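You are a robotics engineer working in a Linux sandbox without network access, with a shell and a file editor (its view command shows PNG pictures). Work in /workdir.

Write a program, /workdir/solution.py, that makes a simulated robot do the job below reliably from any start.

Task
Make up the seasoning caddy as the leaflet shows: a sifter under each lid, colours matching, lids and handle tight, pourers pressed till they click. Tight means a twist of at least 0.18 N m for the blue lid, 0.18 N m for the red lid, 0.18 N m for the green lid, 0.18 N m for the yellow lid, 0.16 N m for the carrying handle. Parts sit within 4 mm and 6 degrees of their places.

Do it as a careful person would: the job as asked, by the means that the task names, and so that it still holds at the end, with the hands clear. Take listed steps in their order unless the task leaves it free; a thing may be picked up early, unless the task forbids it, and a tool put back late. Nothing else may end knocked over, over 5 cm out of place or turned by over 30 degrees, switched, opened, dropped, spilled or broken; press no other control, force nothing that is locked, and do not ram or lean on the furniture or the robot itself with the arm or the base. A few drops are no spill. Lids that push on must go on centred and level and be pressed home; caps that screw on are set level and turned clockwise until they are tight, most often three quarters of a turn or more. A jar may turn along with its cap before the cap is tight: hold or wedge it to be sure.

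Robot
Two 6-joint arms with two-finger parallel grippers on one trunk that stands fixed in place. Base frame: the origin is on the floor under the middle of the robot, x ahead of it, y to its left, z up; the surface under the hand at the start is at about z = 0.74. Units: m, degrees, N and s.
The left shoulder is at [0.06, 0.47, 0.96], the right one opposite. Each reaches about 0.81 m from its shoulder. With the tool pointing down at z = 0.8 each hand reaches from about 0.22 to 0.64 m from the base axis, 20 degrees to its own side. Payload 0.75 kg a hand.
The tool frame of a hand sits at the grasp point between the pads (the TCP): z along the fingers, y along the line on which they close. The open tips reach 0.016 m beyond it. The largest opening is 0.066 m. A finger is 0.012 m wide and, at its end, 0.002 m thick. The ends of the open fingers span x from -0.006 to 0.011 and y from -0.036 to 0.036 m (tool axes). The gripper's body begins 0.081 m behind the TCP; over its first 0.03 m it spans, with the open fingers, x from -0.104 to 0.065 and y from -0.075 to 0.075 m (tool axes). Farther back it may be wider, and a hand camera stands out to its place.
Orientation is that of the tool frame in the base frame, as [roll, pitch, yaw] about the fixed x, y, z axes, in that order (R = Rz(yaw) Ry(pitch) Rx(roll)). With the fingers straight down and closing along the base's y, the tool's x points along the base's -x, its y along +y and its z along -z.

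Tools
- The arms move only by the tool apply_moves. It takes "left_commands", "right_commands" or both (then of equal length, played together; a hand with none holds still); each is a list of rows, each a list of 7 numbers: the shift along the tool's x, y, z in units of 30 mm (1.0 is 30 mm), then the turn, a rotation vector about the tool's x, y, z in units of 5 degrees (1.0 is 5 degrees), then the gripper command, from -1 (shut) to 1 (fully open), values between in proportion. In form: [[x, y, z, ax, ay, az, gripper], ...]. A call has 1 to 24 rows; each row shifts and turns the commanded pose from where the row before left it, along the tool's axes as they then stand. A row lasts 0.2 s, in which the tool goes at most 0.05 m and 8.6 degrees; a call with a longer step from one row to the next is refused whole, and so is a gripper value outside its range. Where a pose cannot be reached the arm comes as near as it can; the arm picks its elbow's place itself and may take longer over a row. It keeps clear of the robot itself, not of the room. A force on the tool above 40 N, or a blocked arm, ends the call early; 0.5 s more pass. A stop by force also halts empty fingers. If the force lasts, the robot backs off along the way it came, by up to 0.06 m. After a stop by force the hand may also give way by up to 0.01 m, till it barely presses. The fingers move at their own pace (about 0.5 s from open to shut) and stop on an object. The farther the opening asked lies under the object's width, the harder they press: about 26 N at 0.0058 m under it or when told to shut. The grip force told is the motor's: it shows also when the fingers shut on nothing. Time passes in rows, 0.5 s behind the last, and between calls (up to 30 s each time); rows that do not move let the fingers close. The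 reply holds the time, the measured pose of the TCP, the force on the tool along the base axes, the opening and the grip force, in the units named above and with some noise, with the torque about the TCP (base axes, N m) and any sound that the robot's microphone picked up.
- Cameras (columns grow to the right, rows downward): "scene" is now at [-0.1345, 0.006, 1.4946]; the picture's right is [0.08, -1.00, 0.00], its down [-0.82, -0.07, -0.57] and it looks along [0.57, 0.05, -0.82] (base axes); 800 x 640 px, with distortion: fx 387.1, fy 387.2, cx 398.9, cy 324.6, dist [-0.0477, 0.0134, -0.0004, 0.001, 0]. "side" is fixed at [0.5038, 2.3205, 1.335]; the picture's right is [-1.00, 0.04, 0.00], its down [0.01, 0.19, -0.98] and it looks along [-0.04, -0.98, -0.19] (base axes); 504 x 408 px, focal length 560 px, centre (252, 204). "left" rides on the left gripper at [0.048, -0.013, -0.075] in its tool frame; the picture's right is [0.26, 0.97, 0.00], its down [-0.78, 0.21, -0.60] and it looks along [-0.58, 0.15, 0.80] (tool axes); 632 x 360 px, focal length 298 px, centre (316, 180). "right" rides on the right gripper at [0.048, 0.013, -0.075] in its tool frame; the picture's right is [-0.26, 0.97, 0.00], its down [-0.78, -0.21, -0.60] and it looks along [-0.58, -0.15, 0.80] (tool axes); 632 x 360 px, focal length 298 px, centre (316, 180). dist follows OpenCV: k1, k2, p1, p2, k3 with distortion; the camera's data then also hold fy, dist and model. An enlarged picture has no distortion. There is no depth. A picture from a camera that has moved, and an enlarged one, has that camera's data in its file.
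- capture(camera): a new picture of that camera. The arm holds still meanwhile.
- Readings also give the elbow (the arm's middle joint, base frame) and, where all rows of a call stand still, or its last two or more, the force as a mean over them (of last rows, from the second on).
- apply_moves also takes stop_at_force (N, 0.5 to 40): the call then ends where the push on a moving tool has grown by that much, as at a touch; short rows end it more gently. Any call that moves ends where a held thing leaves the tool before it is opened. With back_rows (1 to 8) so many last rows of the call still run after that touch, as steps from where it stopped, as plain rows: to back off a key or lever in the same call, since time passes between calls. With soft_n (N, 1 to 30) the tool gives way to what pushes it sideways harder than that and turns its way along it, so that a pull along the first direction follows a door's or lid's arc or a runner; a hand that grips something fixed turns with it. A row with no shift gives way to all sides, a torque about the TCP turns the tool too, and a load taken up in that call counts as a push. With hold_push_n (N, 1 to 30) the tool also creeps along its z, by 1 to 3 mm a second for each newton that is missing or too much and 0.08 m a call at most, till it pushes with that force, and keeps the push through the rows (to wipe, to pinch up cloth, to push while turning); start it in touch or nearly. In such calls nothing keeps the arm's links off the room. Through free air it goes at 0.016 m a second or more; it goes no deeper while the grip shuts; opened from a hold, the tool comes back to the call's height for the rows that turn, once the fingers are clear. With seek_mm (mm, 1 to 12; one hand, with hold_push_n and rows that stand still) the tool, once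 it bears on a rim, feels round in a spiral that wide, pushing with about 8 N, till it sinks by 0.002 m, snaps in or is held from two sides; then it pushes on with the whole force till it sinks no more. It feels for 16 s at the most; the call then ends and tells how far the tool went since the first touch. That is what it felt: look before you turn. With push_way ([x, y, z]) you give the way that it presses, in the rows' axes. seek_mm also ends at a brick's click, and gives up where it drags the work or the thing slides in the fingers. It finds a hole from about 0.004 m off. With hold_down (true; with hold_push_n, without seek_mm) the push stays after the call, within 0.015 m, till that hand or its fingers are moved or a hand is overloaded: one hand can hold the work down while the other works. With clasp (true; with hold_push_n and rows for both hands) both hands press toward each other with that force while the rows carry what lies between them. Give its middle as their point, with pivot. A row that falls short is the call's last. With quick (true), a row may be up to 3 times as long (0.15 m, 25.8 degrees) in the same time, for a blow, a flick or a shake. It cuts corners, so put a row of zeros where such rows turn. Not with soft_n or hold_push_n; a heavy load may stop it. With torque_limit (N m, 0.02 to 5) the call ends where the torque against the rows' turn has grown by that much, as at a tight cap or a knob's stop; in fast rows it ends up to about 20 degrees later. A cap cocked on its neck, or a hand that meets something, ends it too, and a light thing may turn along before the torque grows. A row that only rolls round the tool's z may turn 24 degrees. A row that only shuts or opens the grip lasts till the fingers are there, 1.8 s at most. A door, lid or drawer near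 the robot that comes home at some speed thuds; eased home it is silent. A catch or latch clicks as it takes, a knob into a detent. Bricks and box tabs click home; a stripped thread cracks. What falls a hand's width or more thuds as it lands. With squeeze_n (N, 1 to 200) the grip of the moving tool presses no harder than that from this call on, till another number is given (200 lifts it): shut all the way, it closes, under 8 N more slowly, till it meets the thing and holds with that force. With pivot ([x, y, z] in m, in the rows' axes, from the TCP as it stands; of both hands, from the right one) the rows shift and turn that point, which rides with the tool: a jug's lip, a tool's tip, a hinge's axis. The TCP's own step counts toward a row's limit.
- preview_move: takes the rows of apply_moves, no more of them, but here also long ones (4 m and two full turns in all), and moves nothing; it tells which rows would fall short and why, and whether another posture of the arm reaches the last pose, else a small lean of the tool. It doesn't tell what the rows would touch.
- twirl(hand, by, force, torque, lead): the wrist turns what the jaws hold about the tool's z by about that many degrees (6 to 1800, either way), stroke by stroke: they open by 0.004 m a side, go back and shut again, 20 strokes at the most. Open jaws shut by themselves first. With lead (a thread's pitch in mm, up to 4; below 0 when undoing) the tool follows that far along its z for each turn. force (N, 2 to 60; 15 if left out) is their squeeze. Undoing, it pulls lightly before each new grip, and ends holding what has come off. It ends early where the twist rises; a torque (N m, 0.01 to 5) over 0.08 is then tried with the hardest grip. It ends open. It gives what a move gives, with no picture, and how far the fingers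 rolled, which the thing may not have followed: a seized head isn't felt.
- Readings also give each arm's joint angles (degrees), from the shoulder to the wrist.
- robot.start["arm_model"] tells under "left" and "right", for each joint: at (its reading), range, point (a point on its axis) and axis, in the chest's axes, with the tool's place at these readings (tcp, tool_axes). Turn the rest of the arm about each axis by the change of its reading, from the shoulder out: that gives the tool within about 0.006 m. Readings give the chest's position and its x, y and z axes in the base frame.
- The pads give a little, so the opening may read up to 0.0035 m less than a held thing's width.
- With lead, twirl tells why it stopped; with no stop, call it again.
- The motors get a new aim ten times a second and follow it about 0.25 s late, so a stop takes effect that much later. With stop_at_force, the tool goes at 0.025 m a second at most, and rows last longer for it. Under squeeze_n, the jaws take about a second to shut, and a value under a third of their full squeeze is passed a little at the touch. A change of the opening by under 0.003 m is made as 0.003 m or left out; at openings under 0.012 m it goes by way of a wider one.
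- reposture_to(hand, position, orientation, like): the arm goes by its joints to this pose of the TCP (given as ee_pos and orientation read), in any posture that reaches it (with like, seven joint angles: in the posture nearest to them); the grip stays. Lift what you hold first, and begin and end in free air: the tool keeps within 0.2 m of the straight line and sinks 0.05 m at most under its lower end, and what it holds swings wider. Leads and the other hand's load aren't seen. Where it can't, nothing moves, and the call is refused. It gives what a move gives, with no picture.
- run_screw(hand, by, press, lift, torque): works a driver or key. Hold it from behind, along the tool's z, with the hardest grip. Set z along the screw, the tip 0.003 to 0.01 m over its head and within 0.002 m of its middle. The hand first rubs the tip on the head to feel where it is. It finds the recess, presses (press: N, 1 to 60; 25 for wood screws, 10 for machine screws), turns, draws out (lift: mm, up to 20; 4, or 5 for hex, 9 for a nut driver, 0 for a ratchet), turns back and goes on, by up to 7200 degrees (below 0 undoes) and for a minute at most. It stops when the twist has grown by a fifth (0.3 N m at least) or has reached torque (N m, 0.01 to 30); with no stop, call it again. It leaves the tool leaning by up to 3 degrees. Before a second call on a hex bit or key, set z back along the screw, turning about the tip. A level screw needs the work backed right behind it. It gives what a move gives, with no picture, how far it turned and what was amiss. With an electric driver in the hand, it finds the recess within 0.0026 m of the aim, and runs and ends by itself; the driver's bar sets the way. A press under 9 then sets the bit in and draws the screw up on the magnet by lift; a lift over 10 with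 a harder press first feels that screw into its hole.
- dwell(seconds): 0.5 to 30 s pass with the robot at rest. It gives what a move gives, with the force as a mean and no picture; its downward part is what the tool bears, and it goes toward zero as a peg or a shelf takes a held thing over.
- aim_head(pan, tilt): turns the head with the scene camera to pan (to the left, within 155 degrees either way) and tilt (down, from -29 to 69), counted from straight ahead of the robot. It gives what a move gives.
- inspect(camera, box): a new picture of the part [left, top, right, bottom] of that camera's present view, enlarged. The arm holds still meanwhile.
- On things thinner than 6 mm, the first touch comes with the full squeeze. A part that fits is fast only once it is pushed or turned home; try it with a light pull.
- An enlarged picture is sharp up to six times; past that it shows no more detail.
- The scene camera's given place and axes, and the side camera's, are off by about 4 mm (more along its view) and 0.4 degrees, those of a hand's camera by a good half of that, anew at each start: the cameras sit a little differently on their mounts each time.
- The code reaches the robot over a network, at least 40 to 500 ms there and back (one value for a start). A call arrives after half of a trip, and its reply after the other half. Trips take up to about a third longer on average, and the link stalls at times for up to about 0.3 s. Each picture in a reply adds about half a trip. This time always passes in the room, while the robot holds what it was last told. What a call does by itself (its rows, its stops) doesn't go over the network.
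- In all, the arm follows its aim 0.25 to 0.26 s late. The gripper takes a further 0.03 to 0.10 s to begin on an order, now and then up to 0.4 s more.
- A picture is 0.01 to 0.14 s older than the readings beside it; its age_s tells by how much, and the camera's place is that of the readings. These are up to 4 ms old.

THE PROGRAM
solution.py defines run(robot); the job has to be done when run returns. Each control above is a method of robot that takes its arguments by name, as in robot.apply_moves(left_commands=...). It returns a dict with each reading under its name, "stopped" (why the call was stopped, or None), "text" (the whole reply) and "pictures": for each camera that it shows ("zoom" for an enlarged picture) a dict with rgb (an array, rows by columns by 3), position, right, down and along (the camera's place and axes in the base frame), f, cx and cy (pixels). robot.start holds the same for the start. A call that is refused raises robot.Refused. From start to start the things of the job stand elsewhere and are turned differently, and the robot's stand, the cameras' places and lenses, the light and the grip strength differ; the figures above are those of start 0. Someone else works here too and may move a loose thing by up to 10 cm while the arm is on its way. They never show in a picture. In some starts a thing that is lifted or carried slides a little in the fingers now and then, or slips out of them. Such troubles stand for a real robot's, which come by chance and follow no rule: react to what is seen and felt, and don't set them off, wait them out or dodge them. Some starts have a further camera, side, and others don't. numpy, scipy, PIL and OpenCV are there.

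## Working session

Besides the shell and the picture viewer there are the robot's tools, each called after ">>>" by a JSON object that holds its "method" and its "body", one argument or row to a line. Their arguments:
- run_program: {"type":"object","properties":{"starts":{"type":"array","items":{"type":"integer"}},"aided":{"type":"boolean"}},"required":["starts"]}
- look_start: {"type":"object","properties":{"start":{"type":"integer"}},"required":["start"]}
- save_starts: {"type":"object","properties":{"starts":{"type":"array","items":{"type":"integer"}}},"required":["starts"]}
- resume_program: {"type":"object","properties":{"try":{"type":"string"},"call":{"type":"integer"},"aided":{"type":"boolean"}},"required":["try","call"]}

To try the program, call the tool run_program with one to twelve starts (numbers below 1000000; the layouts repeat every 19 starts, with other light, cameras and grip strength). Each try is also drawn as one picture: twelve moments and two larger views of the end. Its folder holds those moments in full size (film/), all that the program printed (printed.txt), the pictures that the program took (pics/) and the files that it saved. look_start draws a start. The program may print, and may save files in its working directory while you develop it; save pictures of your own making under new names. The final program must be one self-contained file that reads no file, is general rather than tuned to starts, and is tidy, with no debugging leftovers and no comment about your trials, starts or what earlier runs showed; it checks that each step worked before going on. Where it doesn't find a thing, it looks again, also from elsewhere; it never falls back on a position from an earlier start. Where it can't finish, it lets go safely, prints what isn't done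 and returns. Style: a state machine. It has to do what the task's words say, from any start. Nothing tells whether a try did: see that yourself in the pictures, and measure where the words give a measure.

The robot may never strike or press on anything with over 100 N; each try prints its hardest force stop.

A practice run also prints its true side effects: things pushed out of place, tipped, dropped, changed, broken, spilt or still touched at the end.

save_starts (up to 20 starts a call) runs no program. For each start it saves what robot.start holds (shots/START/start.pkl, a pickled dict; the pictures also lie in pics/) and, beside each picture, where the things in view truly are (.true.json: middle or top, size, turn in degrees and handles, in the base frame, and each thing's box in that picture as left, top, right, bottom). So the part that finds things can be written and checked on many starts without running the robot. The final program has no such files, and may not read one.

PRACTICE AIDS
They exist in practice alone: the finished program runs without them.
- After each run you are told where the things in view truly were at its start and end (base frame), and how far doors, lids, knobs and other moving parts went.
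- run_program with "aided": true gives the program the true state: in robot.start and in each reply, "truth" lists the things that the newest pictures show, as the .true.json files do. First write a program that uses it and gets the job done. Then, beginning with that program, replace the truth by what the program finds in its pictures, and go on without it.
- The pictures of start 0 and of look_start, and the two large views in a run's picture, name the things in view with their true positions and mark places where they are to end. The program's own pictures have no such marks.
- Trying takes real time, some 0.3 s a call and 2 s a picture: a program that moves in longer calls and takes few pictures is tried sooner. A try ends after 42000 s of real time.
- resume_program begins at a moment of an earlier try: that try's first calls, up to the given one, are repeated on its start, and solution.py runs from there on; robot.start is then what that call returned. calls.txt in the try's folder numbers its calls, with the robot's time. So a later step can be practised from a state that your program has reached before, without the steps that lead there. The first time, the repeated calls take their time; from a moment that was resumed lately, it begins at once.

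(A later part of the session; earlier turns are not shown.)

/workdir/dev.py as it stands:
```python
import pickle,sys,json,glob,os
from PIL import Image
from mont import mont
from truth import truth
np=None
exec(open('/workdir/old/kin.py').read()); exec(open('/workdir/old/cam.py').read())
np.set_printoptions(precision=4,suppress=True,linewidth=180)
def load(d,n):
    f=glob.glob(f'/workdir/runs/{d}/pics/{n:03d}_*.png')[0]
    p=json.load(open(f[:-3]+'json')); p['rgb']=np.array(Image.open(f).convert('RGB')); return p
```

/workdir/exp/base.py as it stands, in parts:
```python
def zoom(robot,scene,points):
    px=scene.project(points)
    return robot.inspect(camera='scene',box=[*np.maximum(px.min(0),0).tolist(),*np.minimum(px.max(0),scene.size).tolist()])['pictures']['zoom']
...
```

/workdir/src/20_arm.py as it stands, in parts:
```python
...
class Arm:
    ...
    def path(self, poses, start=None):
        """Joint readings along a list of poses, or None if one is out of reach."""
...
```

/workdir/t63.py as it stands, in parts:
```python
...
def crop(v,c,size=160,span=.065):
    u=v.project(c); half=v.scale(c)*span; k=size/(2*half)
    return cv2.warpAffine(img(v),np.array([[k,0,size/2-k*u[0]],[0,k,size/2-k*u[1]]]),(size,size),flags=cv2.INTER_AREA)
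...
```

```bash
cd /workdir && sed -i 's/s\.lead(/sag(/g' rp.py && cp -r src old/src_077 && grep -c "dev.log\|pickle" solution.py; awk 'length>120' solution.py | wc -l; df -h /workdir | tail -1
```

```text
0
0
/dev/vda        252G   16G   66G  20% /
```

>>> {"method": "run_program", "body": {
  "starts": [106,107,108,110,111,116]
}}

```text
start 106: the program ran to its end; ended at 2359 s after 1124 calls; force stops 0; side effects: none; picture: runs/077_start106/film.png
truly, at the start (base frame, m): bamboo caddy middle [0.43, 0.138, 0.761], turned 77.0 degrees; salt jar middle [0.48, 0.371, 0.779], turned -88.0 degrees; sifter middle [0.401, -0.122, 0.749], turned -88.0 degrees; chilli jar middle [0.385, 0.539, 0.779], turned -88.0 degrees; sifter middle [0.376, -0.187, 0.749], turned 136.0 degrees; pepper jar middle [0.368, 0.435, 0.779], turned 58.0 degrees; sifter middle [0.405, -0.254, 0.749], turned -88.0 degrees; cumin jar middle [0.475, 0.541, 0.779], turned -88.0 degrees; sifter middle [0.406, -0.32, 0.749], turned -88.0 degrees; soy cruet middle [0.543, 0.465, 0.796], turned 123.0 degrees; vinegar cruet middle [0.565, 0.544, 0.796], turned -88.0 degrees; toothpick holder middle [0.588, 0.393, 0.774], turned 122.0 degrees; blue lid middle [0.47, -0.183, 0.755], turned -131.0 degrees; red lid middle [0.592, -0.295, 0.755], turned 83.0 degrees; green lid middle [0.466, -0.268, 0.755], turned 10.0 degrees; yellow lid middle [0.55, -0.209, 0.755], turned 61.0 degrees
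truly, at the end (base frame, m): bamboo caddy middle [0.392, 0.083, 0.761], turned -6.0 degrees; salt jar middle [0.282, 0.058, 0.787], turned -65.0 degrees; sifter middle [0.352, 0.051, 0.821], turned -21.0 degrees; chilli jar middle [0.353, 0.05, 0.787], turned -90.0 degrees; sifter middle [0.496, 0.035, 0.821], turned -166.0 degrees; pepper jar middle [0.423, 0.042, 0.787], turned 71.0 degrees; sifter middle [0.282, 0.058, 0.821], turned 35.0 degrees; cumin jar middle [0.496, 0.035, 0.787], turned -27.0 degrees; sifter middle [0.423, 0.043, 0.821], turned -1.0 degrees; soy cruet middle [0.289, 0.132, 0.804], turned 63.0 degrees; vinegar cruet middle [0.503, 0.11, 0.804], turned -139.0 degrees; toothpick holder middle [0.445, 0.119, 0.782], turned 93.0 degrees; blue lid middle [0.282, 0.058, 0.818], turned -14.0 degrees; red lid middle [0.353, 0.05, 0.818], turned -150.0 degrees; green lid middle [0.423, 0.042, 0.818], turned 136.0 degrees; yellow lid middle [0.496, 0.035, 0.818], turned -137.0 degrees
blue jar: done
red jar: done
green jar: done
yellow jar: done
sifter on the blue jar: done
sifter on the red jar: done
sifter on the green jar: done
sifter on the yellow jar: done
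blue lid: done
red lid: done
green lid: done
yellow lid: done
black cruet: done
orange cruet: done
black pourer: done
orange pourer: done
holder: done
handle: done
The caddy is made up.

start 107: the program ran to its end; ended at 1959 s after 1154 calls; force stops 0; side effects: none; picture: runs/077_start107/film.png
truly, at the start (base frame, m): bamboo caddy middle [0.503, 0.072, 0.761], turned -36.0 degrees; salt jar middle [0.528, 0.29, 0.779], turned -92.0 degrees; sifter middle [0.444, -0.221, 0.749], turned 41.0 degrees; chilli jar middle [0.431, 0.476, 0.779], turned 83.0 degrees; sifter middle [0.635, -0.272, 0.749], turned 149.0 degrees; pepper jar middle [0.44, 0.404, 0.779], turned 0.0 degrees; sifter middle [0.448, -0.283, 0.749], turned -90.0 degrees; cumin jar middle [0.512, 0.464, 0.779], turned -55.0 degrees; sifter middle [0.378, -0.178, 0.745], turned -49.0 degrees; soy cruet middle [0.616, 0.339, 0.796], turned -144.0 degrees; vinegar cruet middle [0.607, 0.451, 0.796], turned -24.0 degrees; toothpick holder middle [0.595, 0.274, 0.774], turned -166.0 degrees; blue lid middle [0.544, -0.222, 0.755], turned 149.0 degrees; red lid middle [0.626, -0.35, 0.755], turned -61.0 degrees; green lid middle [0.425, -0.351, 0.755], turned 70.0 degrees; yellow lid middle [0.513, -0.307, 0.755], turned 129.0 degrees
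truly, at the end (base frame, m): bamboo caddy middle [0.432, 0.087, 0.761], turned -5.0 degrees; salt jar middle [0.322, 0.059, 0.787], turned -38.0 degrees; chilli jar middle [0.394, 0.052, 0.787], turned 166.0 degrees; pepper jar middle [0.466, 0.047, 0.787], turned -80.0 degrees; cumin jar middle [0.537, 0.039, 0.787], turned 13.0 degrees; soy cruet middle [0.328, 0.132, 0.804], turned 173.0 degrees; vinegar cruet middle [0.543, 0.115, 0.804], turned -64.0 degrees; toothpick holder middle [0.484, 0.123, 0.782], turned 174.0 degrees; blue lid middle [0.322, 0.059, 0.818], turned -110.0 degrees; red lid middle [0.394, 0.052, 0.818], turned 10.0 degrees; green lid middle [0.466, 0.047, 0.818], turned 130.0 degrees; yellow lid middle [0.537, 0.039, 0.818], turned -55.0 degrees; black pourer middle [0.328, 0.132, 0.867], turned -171.0 degrees; orange pourer middle [0.543, 0.115, 0.867], turned -130.0 degrees; carrying handle middle [0.423, 0.117, 0.841], turned 45.0 degrees
blue jar: done
red jar: done
green jar: done
yellow jar: done
sifter on the blue jar: done
sifter on the red jar: done
sifter on the green jar: done
sifter on the yellow jar: done
blue lid: done
red lid: done
green lid: done
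yellow lid: done
black cruet: done
orange cruet: done
black pourer: done
orange pourer: done
holder: done
handle: done
The caddy is made up.

start 108: the program ran to its end; ended at 2023 s after 1074 calls; force stops 0; side effects: none; picture: runs/077_start108/film.png
truly, at the start (base frame, m): bamboo caddy middle [0.448, -0.03, 0.761], turned 41.0 degrees; salt jar middle [0.488, 0.205, 0.779], turned -90.0 degrees; sifter middle [0.377, -0.275, 0.749], turned -86.0 degrees; chilli jar middle [0.442, 0.393, 0.779], turned -164.0 degrees; sifter middle [0.414, -0.369, 0.749], turned -72.0 degrees; pepper jar middle [0.413, 0.29, 0.779], turned 165.0 degrees; sifter middle [0.555, -0.37, 0.749], turned -98.0 degrees; cumin jar middle [0.324, 0.278, 0.775], turned -134.0 degrees; sifter middle [0.419, -0.447, 0.749], turned 88.0 degrees; soy cruet middle [0.578, 0.29, 0.796], turned -90.0 degrees; vinegar cruet middle [0.578, 0.375, 0.796], turned -90.0 degrees; toothpick holder middle [0.506, 0.337, 0.774], turned 1.0 degrees; blue lid middle [0.488, -0.265, 0.755], turned -84.0 degrees; red lid middle [0.574, -0.455, 0.755], turned 42.0 degrees; green lid middle [0.48, -0.452, 0.755], turned -86.0 degrees; yellow lid middle [0.49, -0.343, 0.755], turned 91.0 degrees
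truly, at the end (base frame, m): bamboo caddy middle [0.393, 0.05, 0.761], turned -9.0 degrees; salt jar middle [0.281, 0.029, 0.787], turned -52.0 degrees; chilli jar middle [0.353, 0.019, 0.787], turned -145.0 degrees; pepper jar middle [0.424, 0.008, 0.787], turned -49.0 degrees; cumin jar middle [0.495, -0.003, 0.787], turned 7.0 degrees; soy cruet middle [0.293, 0.104, 0.804], turned -130.0 degrees; vinegar cruet middle [0.506, 0.072, 0.804], turned -120.0 degrees; toothpick holder middle [0.448, 0.081, 0.782], turned -29.0 degrees; blue lid middle [0.281, 0.029, 0.818], turned 93.0 degrees; red lid middle [0.353, 0.019, 0.818], turned -151.0 degrees; green lid middle [0.424, 0.008, 0.818], turned 170.0 degrees; yellow lid middle [0.495, -0.003, 0.818], turned -49.0 degrees; black pourer middle [0.293, 0.104, 0.867], turned 81.0 degrees; orange pourer middle [0.506, 0.072, 0.867], turned -149.0 degrees; carrying handle middle [0.386, 0.082, 0.841], turned -26.0 degrees
blue jar: done
red jar: done
green jar: done
yellow jar: done
sifter on the blue jar: done
sifter on the red jar: done
sifter on the green jar: done
sifter on the yellow jar: done
blue lid: done
red lid: done
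green lid: done
yellow lid: done
black cruet: done
orange cruet: done
black pourer: done
orange pourer: done
holder: done
handle: done
The caddy is made up.

start 110: the program ran to its end; ended at 2029 s after 1159 calls; force stops 0; side effects: none; picture: runs/077_start110/film.png
truly, at the start (base frame, m): bamboo caddy middle [0.494, 0.171, 0.761], turned 8.0 degrees; salt jar middle [0.371, 0.482, 0.775], turned 73.0 degrees; sifter middle [0.409, -0.189, 0.749], turned 126.0 degrees; chilli jar middle [0.448, 0.575, 0.779], turned -90.0 degrees; sifter middle [0.432, -0.12, 0.749], turned -97.0 degrees; pepper jar middle [0.45, 0.473, 0.779], turned 9.0 degrees; sifter middle [0.598, -0.071, 0.749], turned 67.0 degrees; cumin jar middle [0.538, 0.575, 0.779], turned -90.0 degrees; sifter middle [0.416, -0.251, 0.749], turned -97.0 degrees; soy cruet middle [0.605, 0.487, 0.796], turned 2.0 degrees; vinegar cruet middle [0.628, 0.575, 0.796], turned -90.0 degrees; toothpick holder middle [0.628, 0.405, 0.774], turned -90.0 degrees; blue lid middle [0.505, -0.061, 0.755], turned -7.0 degrees; red lid middle [0.618, -0.274, 0.755], turned 136.0 degrees; green lid middle [0.533, -0.251, 0.755], turned -31.0 degrees; yellow lid middle [0.502, -0.13, 0.755], turned 142.0 degrees
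truly, at the end (base frame, m): bamboo caddy middle [0.44, 0.09, 0.761], turned -6.0 degrees; salt jar middle [0.33, 0.064, 0.787], turned 148.0 degrees; chilli jar middle [0.402, 0.057, 0.787], turned -3.0 degrees; sifter middle [0.33, 0.064, 0.821], turned 29.0 degrees; pepper jar middle [0.473, 0.05, 0.787], turned -132.0 degrees; sifter middle [0.545, 0.041, 0.821], turned 176.0 degrees; cumin jar middle [0.545, 0.041, 0.787], turned -40.0 degrees; sifter middle [0.474, 0.05, 0.821], turned 161.0 degrees; soy cruet middle [0.338, 0.138, 0.804], turned -48.0 degrees; vinegar cruet middle [0.553, 0.116, 0.804], turned -139.0 degrees; toothpick holder middle [0.495, 0.125, 0.782], turned -120.0 degrees; blue lid middle [0.33, 0.064, 0.818], turned 93.0 degrees; red lid middle [0.402, 0.057, 0.818], turned -33.0 degrees; green lid middle [0.473, 0.05, 0.818], turned -95.0 degrees; yellow lid middle [0.545, 0.041, 0.818], turned 178.0 degrees; black pourer middle [0.338, 0.138, 0.867], turned -147.0 degrees
blue jar: done
red jar: done
green jar: done
yellow jar: done
sifter on the blue jar: done
sifter on the red jar: done
sifter on the green jar: done
sifter on the yellow jar: done
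blue lid: done
red lid: done
green lid: done
yellow lid: done
black cruet: done
orange cruet: done
black pourer: done
orange pourer: done
holder: done
handle: done
The caddy is made up.

start 111: the program ran to its end; ended at 1884 s after 1103 calls; force stops 0; side effects: none; picture: runs/077_start111/film.png
truly, at the start (base frame, m): bamboo caddy middle [0.531, 0.006, 0.761], turned -88.0 degrees; salt jar middle [0.538, 0.255, 0.779], turned -90.0 degrees; sifter middle [0.44, -0.208, 0.749], turned -93.0 degrees; chilli jar middle [0.451, 0.409, 0.779], turned 48.0 degrees; sifter middle [0.634, -0.331, 0.749], turned -98.0 degrees; pepper jar middle [0.448, 0.34, 0.779], turned -90.0 degrees; sifter middle [0.415, -0.399, 0.749], turned 140.0 degrees; cumin jar middle [0.373, 0.231, 0.775], turned 88.0 degrees; sifter middle [0.437, -0.276, 0.749], turned 118.0 degrees; soy cruet middle [0.628, 0.34, 0.796], turned -90.0 degrees; vinegar cruet middle [0.628, 0.425, 0.796], turned -90.0 degrees; toothpick holder middle [0.605, 0.245, 0.774], turned -78.0 degrees; blue lid middle [0.529, -0.227, 0.755], turned -93.0 degrees; red lid middle [0.604, -0.401, 0.755], turned -93.0 degrees; green lid middle [0.519, -0.397, 0.755], turned -93.0 degrees; yellow lid middle [0.524, -0.312, 0.755], turned -93.0 degrees
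truly, at the end (base frame, m): bamboo caddy middle [0.429, 0.089, 0.761], turned -8.0 degrees; salt jar middle [0.317, 0.066, 0.787], turned -32.0 degrees; sifter middle [0.389, 0.054, 0.821], turned 19.0 degrees; chilli jar middle [0.389, 0.054, 0.787], turned 177.0 degrees; pepper jar middle [0.461, 0.047, 0.787], turned -47.0 degrees; sifter middle [0.461, 0.047, 0.821], turned -38.0 degrees; cumin jar middle [0.532, 0.036, 0.787], turned -4.0 degrees; sifter middle [0.317, 0.067, 0.821], turned -143.0 degrees; soy cruet middle [0.327, 0.14, 0.804], turned -130.0 degrees; vinegar cruet middle [0.54, 0.113, 0.804], turned -120.0 degrees; toothpick holder middle [0.484, 0.122, 0.782], turned -98.0 degrees; blue lid middle [0.317, 0.066, 0.818], turned 93.0 degrees; red lid middle [0.389, 0.054, 0.818], turned 50.0 degrees; green lid middle [0.461, 0.047, 0.818], turned 2.0 degrees; yellow lid middle [0.532, 0.036, 0.818], turned -154.0 degrees; black pourer middle [0.327, 0.14, 0.867], turned 92.0 degrees
blue jar: done
red jar: done
green jar: done
yellow jar: done
sifter on the blue jar: done
sifter on the red jar: done
sifter on the green jar: done
sifter on the yellow jar: done
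blue lid: done
red lid: done
green lid: done
yellow lid: done
black cruet: done
orange cruet: done
black pourer: done
orange pourer: done
holder: done
handle: done
The caddy is made up.

start 116: the program ran to its end; ended at 1987 s after 1110 calls; force stops 0; side effects: none; picture: runs/077_start116/film.png
truly, at the start (base frame, m): bamboo caddy middle [0.433, 0.011, 0.761], turned -126.0 degrees; salt jar middle [0.493, 0.253, 0.779], turned 91.0 degrees; sifter middle [0.4, -0.226, 0.749], turned -88.0 degrees; chilli jar middle [0.388, 0.427, 0.779], turned 3.0 degrees; sifter middle [0.423, -0.285, 0.749], turned 62.0 degrees; pepper jar middle [0.379, 0.357, 0.779], turned -59.0 degrees; sifter middle [0.416, -0.348, 0.749], turned -107.0 degrees; cumin jar middle [0.493, 0.371, 0.779], turned -79.0 degrees; sifter middle [0.406, -0.424, 0.749], turned -88.0 degrees; soy cruet middle [0.576, 0.325, 0.796], turned -91.0 degrees; vinegar cruet middle [0.577, 0.41, 0.796], turned -91.0 degrees; toothpick holder middle [0.597, 0.269, 0.774], turned 163.0 degrees; blue lid middle [0.49, -0.237, 0.755], turned -88.0 degrees; red lid middle [0.6, -0.304, 0.755], turned 50.0 degrees; green lid middle [0.495, -0.407, 0.755], turned -88.0 degrees; yellow lid middle [0.522, -0.338, 0.755], turned 15.0 degrees
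truly, at the end (base frame, m): bamboo caddy middle [0.397, 0.079, 0.761], turned -14.0 degrees; salt jar middle [0.282, 0.069, 0.787], turned 135.0 degrees; chilli jar middle [0.354, 0.052, 0.787], turned 25.0 degrees; pepper jar middle [0.424, 0.034, 0.787], turned -28.0 degrees; cumin jar middle [0.494, 0.017, 0.787], turned -73.0 degrees; soy cruet middle [0.302, 0.14, 0.804], turned -151.0 degrees; vinegar cruet middle [0.511, 0.09, 0.804], turned -120.0 degrees; toothpick holder middle [0.456, 0.104, 0.782], turned 143.0 degrees; blue lid middle [0.282, 0.069, 0.818], turned -1.0 degrees; red lid middle [0.354, 0.052, 0.818], turned -143.0 degrees; green lid middle [0.424, 0.034, 0.818], turned 11.0 degrees; yellow lid middle [0.494, 0.017, 0.818], turned 128.0 degrees; black pourer middle [0.302, 0.14, 0.867], turned -149.0 degrees; orange pourer middle [0.511, 0.09, 0.867], turned 56.0 degrees; carrying handle middle [0.393, 0.111, 0.841], turned -128.0 degrees
blue jar: done
red jar: done
green jar: done
yellow jar: done
sifter on the blue jar: done
sifter on the red jar: done
sifter on the green jar: done
sifter on the yellow jar: done
blue lid: done
red lid: done
green lid: done
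yellow lid: the right camera does not see it where it was
sifter on the yellow jar: done
yellow lid: done
black cruet: done
orange cruet: done
black pourer: done
orange pourer: done
holder: done
handle: done
The caddy is made up.
```

```bash
cd /workdir && cat lastpics.py && python3 lastpics.py 077
```

```text
import sys,glob,os
from PIL import Image
# lastpics.py RUN -> tmp/a.png : the last hand picture of each start
runs=sorted(glob.glob(f'runs/{sys.argv[1]}_*'))
ims=[]
for r in runs:
    fs=sorted([f for f in glob.glob(r+'/pics/*.png') if 'left' in f or 'right' in f],key=lambda f:int(os.path.basename(f).split('_')[0]))
    print(r,fs[-1]); ims.append(Image.open(fs[-1]).convert('RGB').resize((632,360)))
c=3; r=-(-len(ims)//c); S=Image.new('RGB',(632*c,360*r))
for k,i in enumerate(ims): S.paste(i,(632*(k%c),360*(k//c)))
S.save('tmp/a.png')
runs/077_start106 runs/077_start106/pics/1185_left.png
runs/077_start107 runs/077_start107/pics/1213_left.png
runs/077_start108 runs/077_start108/pics/1132_left.png
runs/077_start110 runs/077_start110/pics/1218_left.png
runs/077_start111 runs/077_start111/pics/1160_left.png
runs/077_start116 runs/077_start116/pics/1169_left.png
```

View /workdir/tmp/a.png

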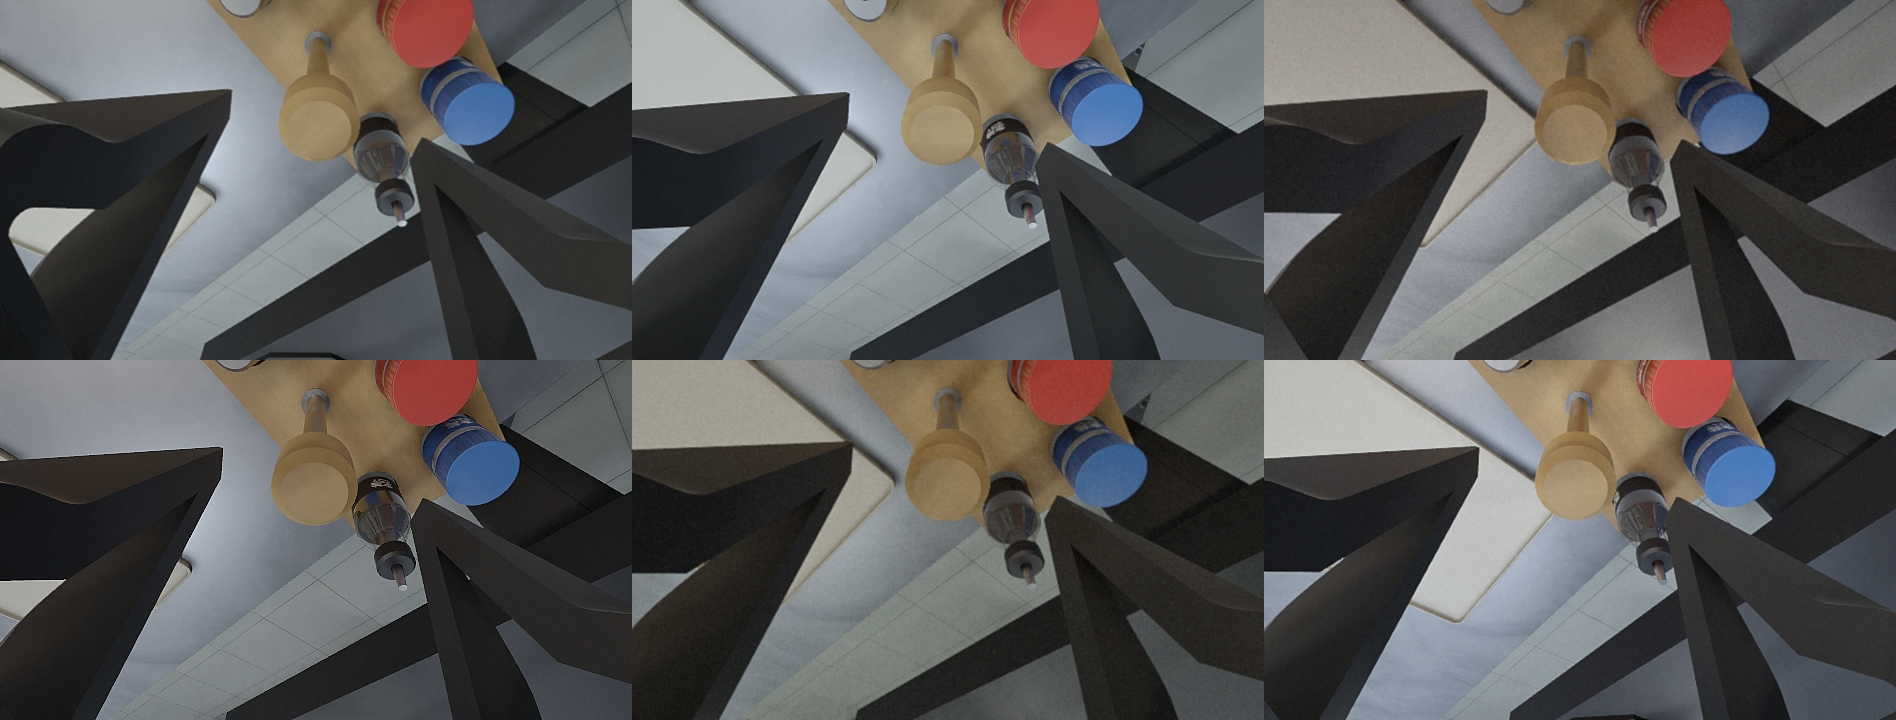

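```bash
cd /workdir && cat > endpics.py <<'E'
import sys,glob,os
from PIL import Image,ImageDraw
runs=sorted(glob.glob(f'runs/{sys.argv[1]}_*'))
S=Image.new('RGB',(320*len(runs),440*2))
for k,r in enumerate(runs):
    fs=sorted(glob.glob(r+'/pics/*zoom.png'),key=lambda f:int(os.path.basename(f).split('_')[0]))
    n=[int(os.path.basename(f).split('_')[0]) for f in fs]
    mids=[f for f,a,b in zip(fs,n,n[1:]+[10**9]) if b-a>2]
    # the last survey before the first long gap (a lid takes ~100 calls)
    m=[int(os.path.basename(f).split('_')[0]) for f in mids]
    j=next(i for i in range(8,len(m)-1) if m[i+1]-m[i]>85)
    for row,f in enumerate((mids[j],mids[-1])):
        i=Image.open(f).convert('RGB'); i=i.crop((240,70,560,510)); ImageDraw.Draw(i).text((4,4),f[5:],fill=(255,255,0)); S.paste(i,(320*k,440*row))
S.save('tmp/a.png')
E
python3 endpics.py 077
```

```text
(no output)
```

View /workdir/tmp/a.png

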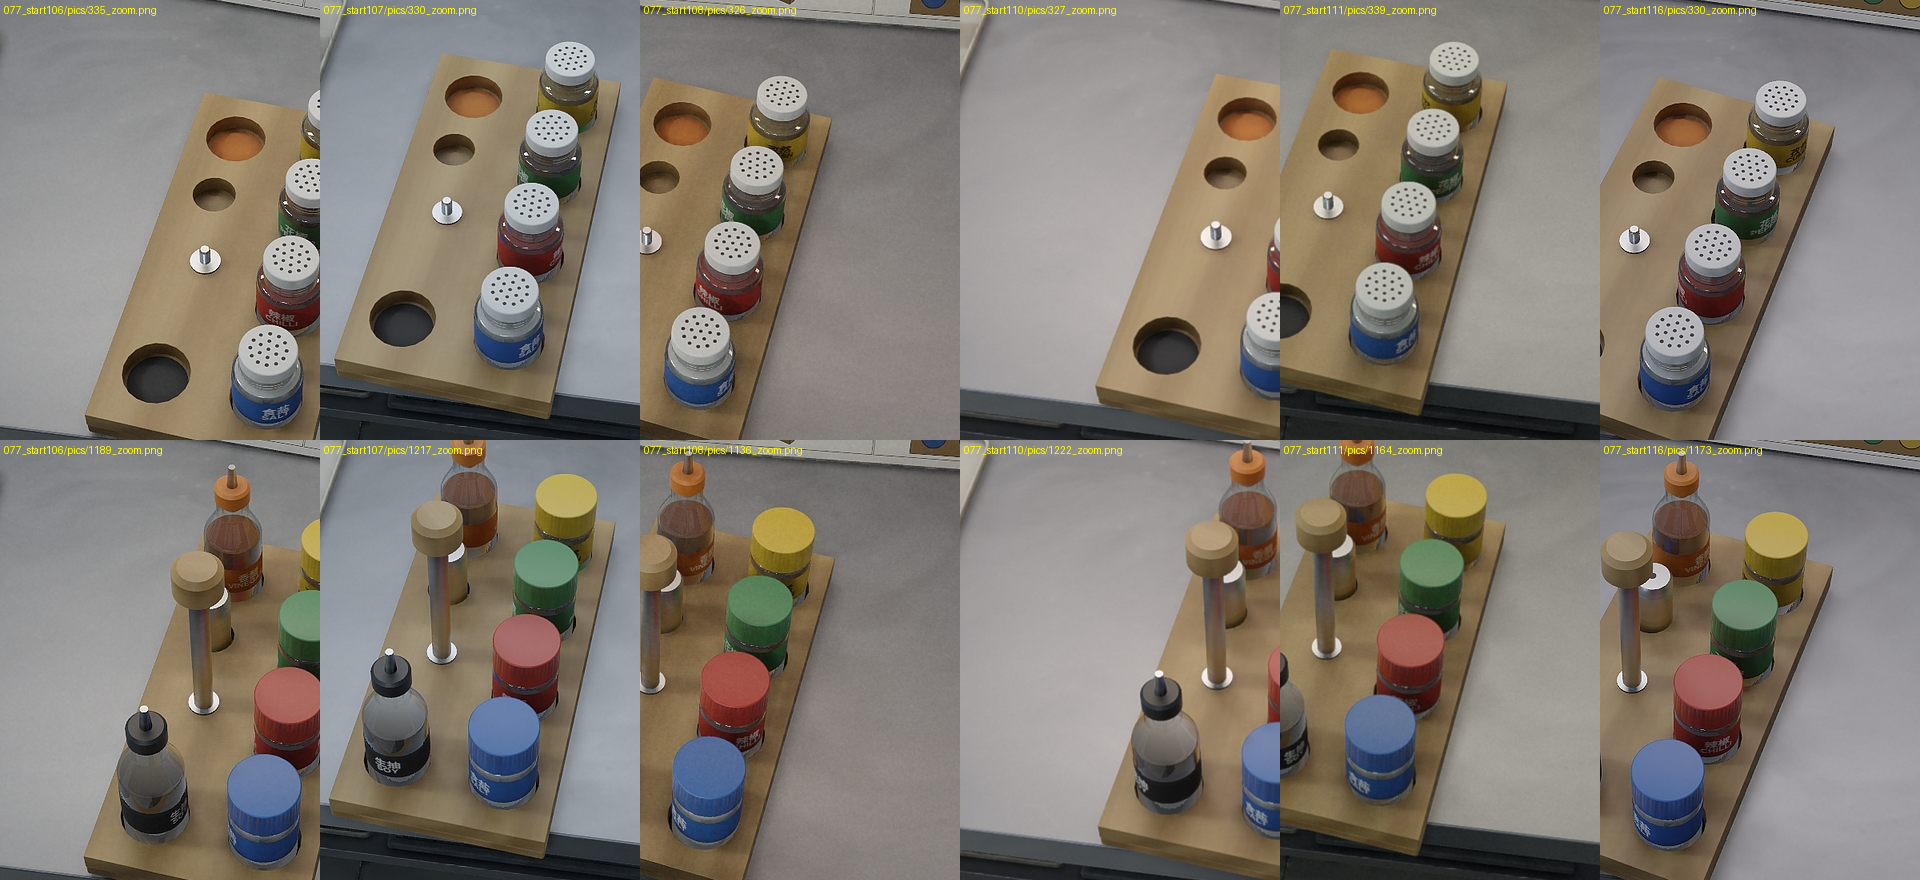

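>>> {"method": "run_program", "body": {
  "starts": [112,113,114,117,118,119]
}}

```text
start 112: the program ran to its end; ended at 1899 s after 1142 calls; force stops 0; side effects: none; picture: runs/078_start112/film.png
truly, at the start (base frame, m): bamboo caddy middle [0.457, -0.03, 0.761], turned -89.0 degrees; salt jar middle [0.483, 0.201, 0.779], turned -85.0 degrees; sifter middle [0.398, -0.251, 0.749], turned -90.0 degrees; chilli jar middle [0.394, 0.374, 0.779], turned 176.0 degrees; sifter middle [0.417, -0.311, 0.749], turned -75.0 degrees; pepper jar middle [0.385, 0.277, 0.779], turned -85.0 degrees; sifter middle [0.398, -0.383, 0.749], turned -90.0 degrees; cumin jar middle [0.467, 0.37, 0.779], turned -85.0 degrees; sifter middle [0.398, -0.449, 0.749], turned -90.0 degrees; soy cruet middle [0.543, 0.295, 0.796], turned -99.0 degrees; vinegar cruet middle [0.556, 0.379, 0.796], turned -85.0 degrees; toothpick holder middle [0.572, 0.209, 0.774], turned -85.0 degrees; blue lid middle [0.499, -0.251, 0.755], turned 121.0 degrees; red lid middle [0.601, -0.412, 0.755], turned -141.0 degrees; green lid middle [0.523, -0.447, 0.755], turned 2.0 degrees; yellow lid middle [0.488, -0.35, 0.755], turned -90.0 degrees
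truly, at the end (base frame, m): bamboo caddy middle [0.394, 0.044, 0.761], turned -5.0 degrees; salt jar middle [0.282, 0.018, 0.787], turned -36.0 degrees; chilli jar middle [0.356, 0.01, 0.787], turned -153.0 degrees; pepper jar middle [0.428, 0.004, 0.787], turned 3.0 degrees; cumin jar middle [0.499, -0.004, 0.787], turned 172.0 degrees; soy cruet middle [0.289, 0.093, 0.804], turned -140.0 degrees; vinegar cruet middle [0.505, 0.07, 0.804], turned -115.0 degrees; toothpick holder middle [0.448, 0.078, 0.782], turned -104.0 degrees; blue lid middle [0.282, 0.018, 0.818], turned 175.0 degrees; red lid middle [0.356, 0.01, 0.818], turned 53.0 degrees; green lid middle [0.428, 0.004, 0.818], turned 101.0 degrees; yellow lid middle [0.499, -0.004, 0.818], turned -153.0 degrees; black pourer middle [0.289, 0.093, 0.867], turned 17.0 degrees; orange pourer middle [0.505, 0.07, 0.867], turned -134.0 degrees; carrying handle middle [0.385, 0.075, 0.841], turned -68.0 degrees
blue jar: done
red jar: done
green jar: done
yellow jar: done
sifter on the blue jar: done
sifter on the red jar: done
sifter on the green jar: done
sifter on the yellow jar: done
blue lid: done
red lid: done
green lid: done
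yellow lid: done
black cruet: done
orange cruet: done
black pourer: done
orange pourer: done
holder: done
handle: done
The caddy is made up.

start 113: the program ran to its end; ended at 2148 s after 1169 calls; force stops 0; side effects: none; picture: runs/078_start113/film.png
truly, at the start (base frame, m): bamboo caddy middle [0.446, 0.024, 0.761], turned -49.0 degrees; salt jar middle [0.464, 0.247, 0.779], turned 23.0 degrees; sifter middle [0.329, -0.294, 0.745], turned 51.0 degrees; chilli jar middle [0.398, 0.425, 0.779], turned -90.0 degrees; sifter middle [0.398, -0.267, 0.749], turned -90.0 degrees; pepper jar middle [0.389, 0.306, 0.779], turned 92.0 degrees; sifter middle [0.398, -0.333, 0.749], turned -90.0 degrees; cumin jar middle [0.487, 0.434, 0.779], turned 13.0 degrees; sifter middle [0.398, -0.399, 0.749], turned -90.0 degrees; soy cruet middle [0.552, 0.348, 0.796], turned -33.0 degrees; vinegar cruet middle [0.578, 0.425, 0.796], turned -90.0 degrees; toothpick holder middle [0.586, 0.228, 0.774], turned -141.0 degrees; blue lid middle [0.488, -0.215, 0.755], turned -90.0 degrees; red lid middle [0.59, -0.374, 0.755], turned -28.0 degrees; green lid middle [0.495, -0.402, 0.755], turned -37.0 degrees; yellow lid middle [0.458, -0.308, 0.755], turned 106.0 degrees
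truly, at the end (base frame, m): bamboo caddy middle [0.403, 0.069, 0.761], turned -11.0 degrees; salt jar middle [0.291, 0.053, 0.787], turned 93.0 degrees; chilli jar middle [0.362, 0.039, 0.787], turned -65.0 degrees; pepper jar middle [0.433, 0.025, 0.787], turned 89.0 degrees; cumin jar middle [0.503, 0.011, 0.787], turned 107.0 degrees; soy cruet middle [0.303, 0.127, 0.804], turned -70.0 degrees; vinegar cruet middle [0.515, 0.087, 0.804], turned -34.0 degrees; toothpick holder middle [0.458, 0.099, 0.782], turned -162.0 degrees; blue lid middle [0.291, 0.053, 0.818], turned -18.0 degrees; red lid middle [0.362, 0.039, 0.818], turned 68.0 degrees; green lid middle [0.433, 0.025, 0.818], turned -38.0 degrees; yellow lid middle [0.503, 0.011, 0.818], turned -140.0 degrees; black pourer middle [0.303, 0.127, 0.867], turned 30.0 degrees; orange pourer middle [0.515, 0.087, 0.867], turned 120.0 degrees; carrying handle middle [0.397, 0.101, 0.841], turned -118.0 degrees
blue jar: done
red jar: done
green jar: done
yellow jar: done
sifter on the blue jar: done
sifter on the red jar: done
sifter on the green jar: done
sifter on the yellow jar: done
blue lid: done
red lid: done
green lid: done
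yellow lid: done
black cruet: done
orange cruet: the orange cruet has left the left hand
orange cruet: the left hand was stopped: stopped in row 4 (left hand): the held thing left the tool; the commanded pose is now the measured one
orange cruet: done
black pourer: done
orange pourer: done
holder: done
handle: done
The caddy is made up.

start 114: the program ran to its end; ended at 2125 s after 1090 calls; force stops 0; side effects: none; picture: runs/078_start114/film.png
truly, at the start (base frame, m): bamboo caddy middle [0.448, -0.01, 0.761], turned -170.0 degrees; salt jar middle [0.466, 0.286, 0.779], turned 54.0 degrees; sifter middle [0.468, -0.296, 0.749], turned -125.0 degrees; chilli jar middle [0.309, 0.276, 0.775], turned -66.0 degrees; sifter middle [0.37, -0.37, 0.749], turned 69.0 degrees; pepper jar middle [0.398, 0.29, 0.779], turned -90.0 degrees; sifter middle [0.372, -0.442, 0.749], turned 88.0 degrees; cumin jar middle [0.488, 0.375, 0.779], turned -90.0 degrees; sifter middle [0.328, -0.295, 0.745], turned 90.0 degrees; soy cruet middle [0.555, 0.277, 0.796], turned 126.0 degrees; vinegar cruet middle [0.561, 0.371, 0.796], turned -94.0 degrees; toothpick holder middle [0.555, 0.214, 0.774], turned -81.0 degrees; blue lid middle [0.592, -0.358, 0.755], turned -87.0 degrees; red lid middle [0.573, -0.435, 0.755], turned -90.0 degrees; green lid middle [0.488, -0.435, 0.755], turned -90.0 degrees; yellow lid middle [0.515, -0.372, 0.755], turned 86.0 degrees
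truly, at the end (base frame, m): bamboo caddy middle [0.387, 0.06, 0.761], turned -8.0 degrees; salt jar middle [0.274, 0.039, 0.787], turned 89.0 degrees; chilli jar middle [0.347, 0.028, 0.787], turned -27.0 degrees; pepper jar middle [0.419, 0.018, 0.787], turned -33.0 degrees; cumin jar middle [0.49, 0.008, 0.787], turned 60.0 degrees; soy cruet middle [0.286, 0.113, 0.804], turned 84.0 degrees; vinegar cruet middle [0.5, 0.083, 0.804], turned -124.0 degrees; toothpick holder middle [0.441, 0.093, 0.782], turned -102.0 degrees; blue lid middle [0.274, 0.039, 0.818], turned 89.0 degrees; red lid middle [0.347, 0.028, 0.818], turned 84.0 degrees; green lid middle [0.419, 0.018, 0.818], turned 6.0 degrees; yellow lid middle [0.49, 0.008, 0.818], turned -44.0 degrees; black pourer middle [0.286, 0.113, 0.867], turned 171.0 degrees; orange pourer middle [0.5, 0.083, 0.867], turned -170.0 degrees; carrying handle middle [0.379, 0.091, 0.841], turned -31.0 degrees
blue jar: done
red jar: done
green jar: done
yellow jar: done
sifter on the blue jar: done
sifter on the red jar: done
sifter on the green jar: done
sifter on the yellow jar: done
blue lid: done
red lid: done
green lid: done
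yellow lid: done
black cruet: done
orange cruet: done
black pourer: done
orange pourer: done
holder: done
handle: done
The caddy is made up.

start 117: the program ran to its end; ended at 3156 s after 1296 calls; force stops 0; side effects: none; picture: runs/078_start117/film.png
truly, at the start (base frame, m): bamboo caddy middle [0.44, 0.164, 0.761], turned 173.0 degrees; salt jar middle [0.324, 0.402, 0.775], turned 58.0 degrees; sifter middle [0.436, -0.046, 0.749], turned 28.0 degrees; chilli jar middle [0.411, 0.59, 0.779], turned 147.0 degrees; sifter middle [0.398, -0.117, 0.749], turned -90.0 degrees; pepper jar middle [0.393, 0.479, 0.779], turned -57.0 degrees; sifter middle [0.325, -0.148, 0.745], turned -94.0 degrees; cumin jar middle [0.488, 0.575, 0.779], turned -90.0 degrees; sifter middle [0.418, -0.204, 0.749], turned 171.0 degrees; soy cruet middle [0.666, 0.596, 0.792], turned 162.0 degrees; vinegar cruet middle [0.578, 0.575, 0.796], turned -90.0 degrees; toothpick holder middle [0.602, 0.38, 0.774], turned -118.0 degrees; blue lid middle [0.518, -0.069, 0.755], turned -36.0 degrees; red lid middle [0.598, -0.181, 0.755], turned -126.0 degrees; green lid middle [0.488, -0.235, 0.755], turned -90.0 degrees; yellow lid middle [0.488, -0.15, 0.755], turned -90.0 degrees
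truly, at the end (base frame, m): bamboo caddy middle [0.392, 0.105, 0.761], turned -6.0 degrees; salt jar middle [0.28, 0.077, 0.787], turned 61.0 degrees; chilli jar middle [0.351, 0.07, 0.787], turned 139.0 degrees; pepper jar middle [0.424, 0.061, 0.787], turned 20.0 degrees; cumin jar middle [0.496, 0.057, 0.787], turned -134.0 degrees; soy cruet middle [0.289, 0.154, 0.804], turned -168.0 degrees; vinegar cruet middle [0.503, 0.132, 0.804], turned -140.0 degrees; toothpick holder middle [0.553, 0.405, 0.759], turned -159.0 degrees; blue lid middle [0.28, 0.077, 0.818], turned 77.0 degrees; red lid middle [0.351, 0.07, 0.818], turned -13.0 degrees; green lid middle [0.424, 0.061, 0.818], turned 78.0 degrees; yellow lid middle [0.496, 0.057, 0.818], turned -38.0 degrees; black pourer middle [0.289, 0.154, 0.867], turned 49.0 degrees; orange pourer middle [0.503, 0.132, 0.867], turned 98.0 degrees; carrying handle middle [0.359, -0.211, 0.758], turned -115.0 degrees; parts tray middle [0.488, 0.49, 0.745], turned -90.0 degrees
blue jar: done
red jar: done
green jar: done
yellow jar: done
sifter on the blue jar: done
sifter on the red jar: done
sifter on the green jar: done
sifter on the yellow jar: done
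blue lid: done
red lid: done
green lid: done
yellow lid: done
black cruet: the left hand was stopped: stopped in row 24 (left hand): the held thing left the tool; the commanded pose is now the measured one
black cruet: done
orange cruet: done
black pourer: done
orange pourer: done
holder: the left camera does not see it where it was
holder: the left camera does not see it where it was
holder: the right camera does not see it where it was
holder: the left camera does not see it where it was
holder: no hand can bring it
holder: it is nowhere to be seen
holder: two looks at it do not agree
holder: two looks at it do not agree
holder: two looks at it do not agree
holder: two looks at it do not agree
holder: two looks at it do not agree
Not done: holder, handle

start 118: the program ran to its end; ended at 2028 s after 1157 calls; force stops 0; side effects: none; picture: runs/078_start118/film.png
truly, at the start (base frame, m): bamboo caddy middle [0.447, 0.159, 0.761], turned -161.0 degrees; salt jar middle [0.47, 0.352, 0.779], turned -64.0 degrees; sifter middle [0.398, -0.101, 0.749], turned -90.0 degrees; chilli jar middle [0.398, 0.525, 0.779], turned -90.0 degrees; sifter middle [0.398, -0.167, 0.749], turned -90.0 degrees; pepper jar middle [0.413, 0.453, 0.779], turned -60.0 degrees; sifter middle [0.327, -0.303, 0.745], turned -53.0 degrees; cumin jar middle [0.324, 0.474, 0.775], turned -115.0 degrees; sifter middle [0.398, -0.299, 0.749], turned -90.0 degrees; soy cruet middle [0.562, 0.449, 0.796], turned 101.0 degrees; vinegar cruet middle [0.666, 0.524, 0.792], turned 48.0 degrees; toothpick holder middle [0.553, 0.372, 0.774], turned -30.0 degrees; blue lid middle [0.488, -0.115, 0.755], turned -90.0 degrees; red lid middle [0.595, -0.196, 0.755],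 turned 49.0 degrees; green lid middle [0.488, -0.285, 0.755], turned -90.0 degrees; yellow lid middle [0.468, -0.212, 0.755], turned 28.0 degrees
truly, at the end (base frame, m): bamboo caddy middle [0.385, 0.087, 0.761], turned -8.0 degrees; salt jar middle [0.274, 0.065, 0.787], turned 44.0 degrees; chilli jar middle [0.346, 0.055, 0.787], turned -13.0 degrees; pepper jar middle [0.417, 0.045, 0.787], turned -44.0 degrees; cumin jar middle [0.488, 0.035, 0.787], turned -70.0 degrees; soy cruet middle [0.284, 0.14, 0.804], turned 42.0 degrees; vinegar cruet middle [0.498, 0.11, 0.804], turned 8.0 degrees; toothpick holder middle [0.442, 0.12, 0.782], turned -61.0 degrees; blue lid middle [0.274, 0.065, 0.818], turned 86.0 degrees; red lid middle [0.346, 0.055, 0.818], turned -132.0 degrees; green lid middle [0.417, 0.045, 0.818], turned 2.0 degrees; yellow lid middle [0.488, 0.035, 0.818], turned 135.0 degrees; black pourer middle [0.284, 0.14, 0.867], turned 125.0 degrees; orange pourer middle [0.498, 0.11, 0.867], turned -90.0 degrees; carrying handle middle [0.378, 0.118, 0.841], turned -16.0 degrees
blue jar: done
red jar: done
green jar: done
yellow jar: done
sifter on the blue jar: done
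sifter on the red jar: done
sifter on the green jar: done
sifter on the yellow jar: done
blue lid: done
red lid: done
green lid: done
yellow lid: done
black cruet: done
orange cruet: done
black pourer: done
orange pourer: done
holder: done
handle: done
The caddy is made up.

start 119: the program ran to its end; ended at 2003 s after 1054 calls; force stops 0; side effects: none; picture: runs/078_start119/film.png
truly, at the start (base frame, m): bamboo caddy middle [0.468, 0.01, 0.761], turned -83.0 degrees; salt jar middle [0.405, 0.255, 0.779], turned 111.0 degrees; sifter middle [0.335, -0.212, 0.749], turned -88.0 degrees; chilli jar middle [0.39, 0.347, 0.779], turned -64.0 degrees; sifter middle [0.499, -0.295, 0.749], turned 127.0 degrees; pepper jar middle [0.271, 0.346, 0.775], turned -176.0 degrees; sifter middle [0.314, -0.34, 0.749], turned -178.0 degrees; cumin jar middle [0.333, 0.441, 0.779], turned -159.0 degrees; sifter middle [0.356, -0.411, 0.749], turned 169.0 degrees; soy cruet middle [0.521, 0.404, 0.796], turned 108.0 degrees; vinegar cruet middle [0.616, 0.459, 0.792], turned 40.0 degrees; toothpick holder middle [0.539, 0.284, 0.774], turned -110.0 degrees; blue lid middle [0.399, -0.237, 0.755], turned -29.0 degrees; red lid middle [0.517, -0.39, 0.755], turned -88.0 degrees; green lid middle [0.423, -0.398, 0.755], turned 129.0 degrees; yellow lid middle [0.429, -0.308, 0.755], turned -88.0 degrees
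truly, at the end (base frame, m): bamboo caddy middle [0.382, 0.075, 0.761], turned -8.0 degrees; salt jar middle [0.271, 0.055, 0.787], turned 144.0 degrees; chilli jar middle [0.342, 0.044, 0.787], turned -36.0 degrees; pepper jar middle [0.412, 0.033, 0.787], turned -66.0 degrees; cumin jar middle [0.484, 0.023, 0.787], turned -53.0 degrees; soy cruet middle [0.279, 0.128, 0.804], turned 58.0 degrees; vinegar cruet middle [0.493, 0.099, 0.804], turned 0.0 degrees; toothpick holder middle [0.437, 0.106, 0.782], turned -129.0 degrees; blue lid middle [0.271, 0.055, 0.818], turned 95.0 degrees; red lid middle [0.342, 0.044, 0.818], turned 52.0 degrees; green lid middle [0.412, 0.033, 0.818], turned -163.0 degrees; yellow lid middle [0.484, 0.023, 0.818], turned 128.0 degrees; black pourer middle [0.279, 0.128, 0.867], turned 19.0 degrees; orange pourer middle [0.493, 0.099, 0.867], turned 148.0 degrees; carrying handle middle [0.374, 0.107, 0.841], turned 107.0 degrees
blue jar: done
red jar: done
green jar: done
yellow jar: done
sifter on the blue jar: done
sifter on the red jar: done
sifter on the green jar: done
sifter on the yellow jar: done
blue lid: done
red lid: done
green lid: done
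yellow lid: done
black cruet: done
orange cruet: done
black pourer: done
orange pourer: done
holder: done
handle: the right hand was stopped: stopped in row 8 (right hand): the held thing left the tool; the commanded pose is now the measured one
handle: done
The caddy is made up.
```

```bash
cd /workdir && ls runs/078_start117/pics | grep png | sort -n | awk -F_ '$1>820' | tr '\n' ' '
```

```text
821_zoom.png 822_zoom.png 824_left.png 840_zoom.png 841_zoom.png 842_zoom.png 843_zoom.png 844_zoom.png 845_zoom.png 848_left.png 854_left.png 863_zoom.png 864_zoom.png 865_zoom.png 868_left.png 874_left.png 886_zoom.png 887_zoom.png 888_zoom.png 890_left.png 898_left.png 900_left.png 904_left.png 908_left.png 911_zoom.png 912_zoom.png 913_zoom.png 916_left.png 924_left.png 926_left.png 933_left.png 937_left.png 941_zoom.png 942_zoom.png 943_zoom.png 945_left.png 947_left.png 958_left.png 960_left.png 964_left.png 968_left.png 972_left.png 983_left.png 986_zoom.png 987_zoom.png 988_zoom.png 990_left.png 992_left.png 1002_left.png 1004_left.png 1010_left.png 1014_left.png 1016_left.png 1028_left.png 1032_zoom.png 1033_zoom.png 1034_zoom.png 1035_zoom.png 1037_zoom.png 1038_zoom.png 1040_left.png 1042_left.png 1044_left.png 1046_left.png 1048_left.png 1053_left.png 1056_left.png 1064_left.png 1078_zoom.png 1079_zoom.png 1081_left.png 1083_left.png 1091_zoom.png 1092_zoom.png 1093_zoom.png 1095_left.png 1097_left.png 1104_left.png 1117_zoom.png 1118_zoom.png 1121_left.png 1124_left.png 1126_left.png 1131_left.png 1139_zoom.png 1140_zoom.png 1141_zoom.png 1142_zoom.png 1143_zoom.png 1144_zoom.png 1147_left.png 1149_left.png 1151_left.png 1153_left.png 1155_left.png 1158_left.png 1160_left.png 1162_left.png 1167_right.png 1169_right.png 1175_right.png 1184_zoom.png 1185_zoom.png 1186_zoom.png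 1188_left.png 1190_left.png 1192_left.png 1194_left.png 1199_left.png 1201_left.png 1209_zoom.png 1210_zoom.png 1211_zoom.png 1212_zoom.png 1213_zoom.png 1214_zoom.png 1217_left.png 1219_left.png 1221_left.png 1223_left.png 1225_left.png 1227_left.png 1229_left.png 1232_left.png 1237_right.png 1245_left.png 1247_left.png 1249_left.png 1251_left.png 1253_left.png 1255_left.png 1257_left.png 1259_left.png 1264_right.png 1266_right.png 1268_right.png 1271_right.png 1273_right.png 1275_right.png 1277_right.png 1279_right.png 1284_zoom.png 1285_zoom.png 1286_zoom.png 1287_zoom.png 1288_zoom.png 1289_zoom.png 1292_left.png 1295_left.png 1304_zoom.png 1305_zoom.png 1307_left.png 1310_left.png 1319_zoom.png 1320_zoom.png 1323_left.png 1326_left.png 1335_zoom.png 1336_zoom.png 1338_left.png 1341_left.png 1350_zoom.png 1351_zoom.png 1354_left.png 1357_left.png 
```

>>> {"method": "save_starts", "body": {
  "starts": [117,113,119,116]
}}

```text
shots/117: start.pkl, pics/000_scene.true.json, pics/000_right.true.json, pics/000_left.true.json, pics/000_side.true.json
shots/113: start.pkl, pics/000_scene.true.json, pics/000_right.true.json, pics/000_left.true.json, pics/000_side.true.json
shots/119: start.pkl, pics/000_scene.true.json, pics/000_right.true.json, pics/000_left.true.json, pics/000_side.true.json
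shots/116: start.pkl, pics/000_scene.true.json, pics/000_right.true.json, pics/000_left.true.json, pics/000_side.true.json
```

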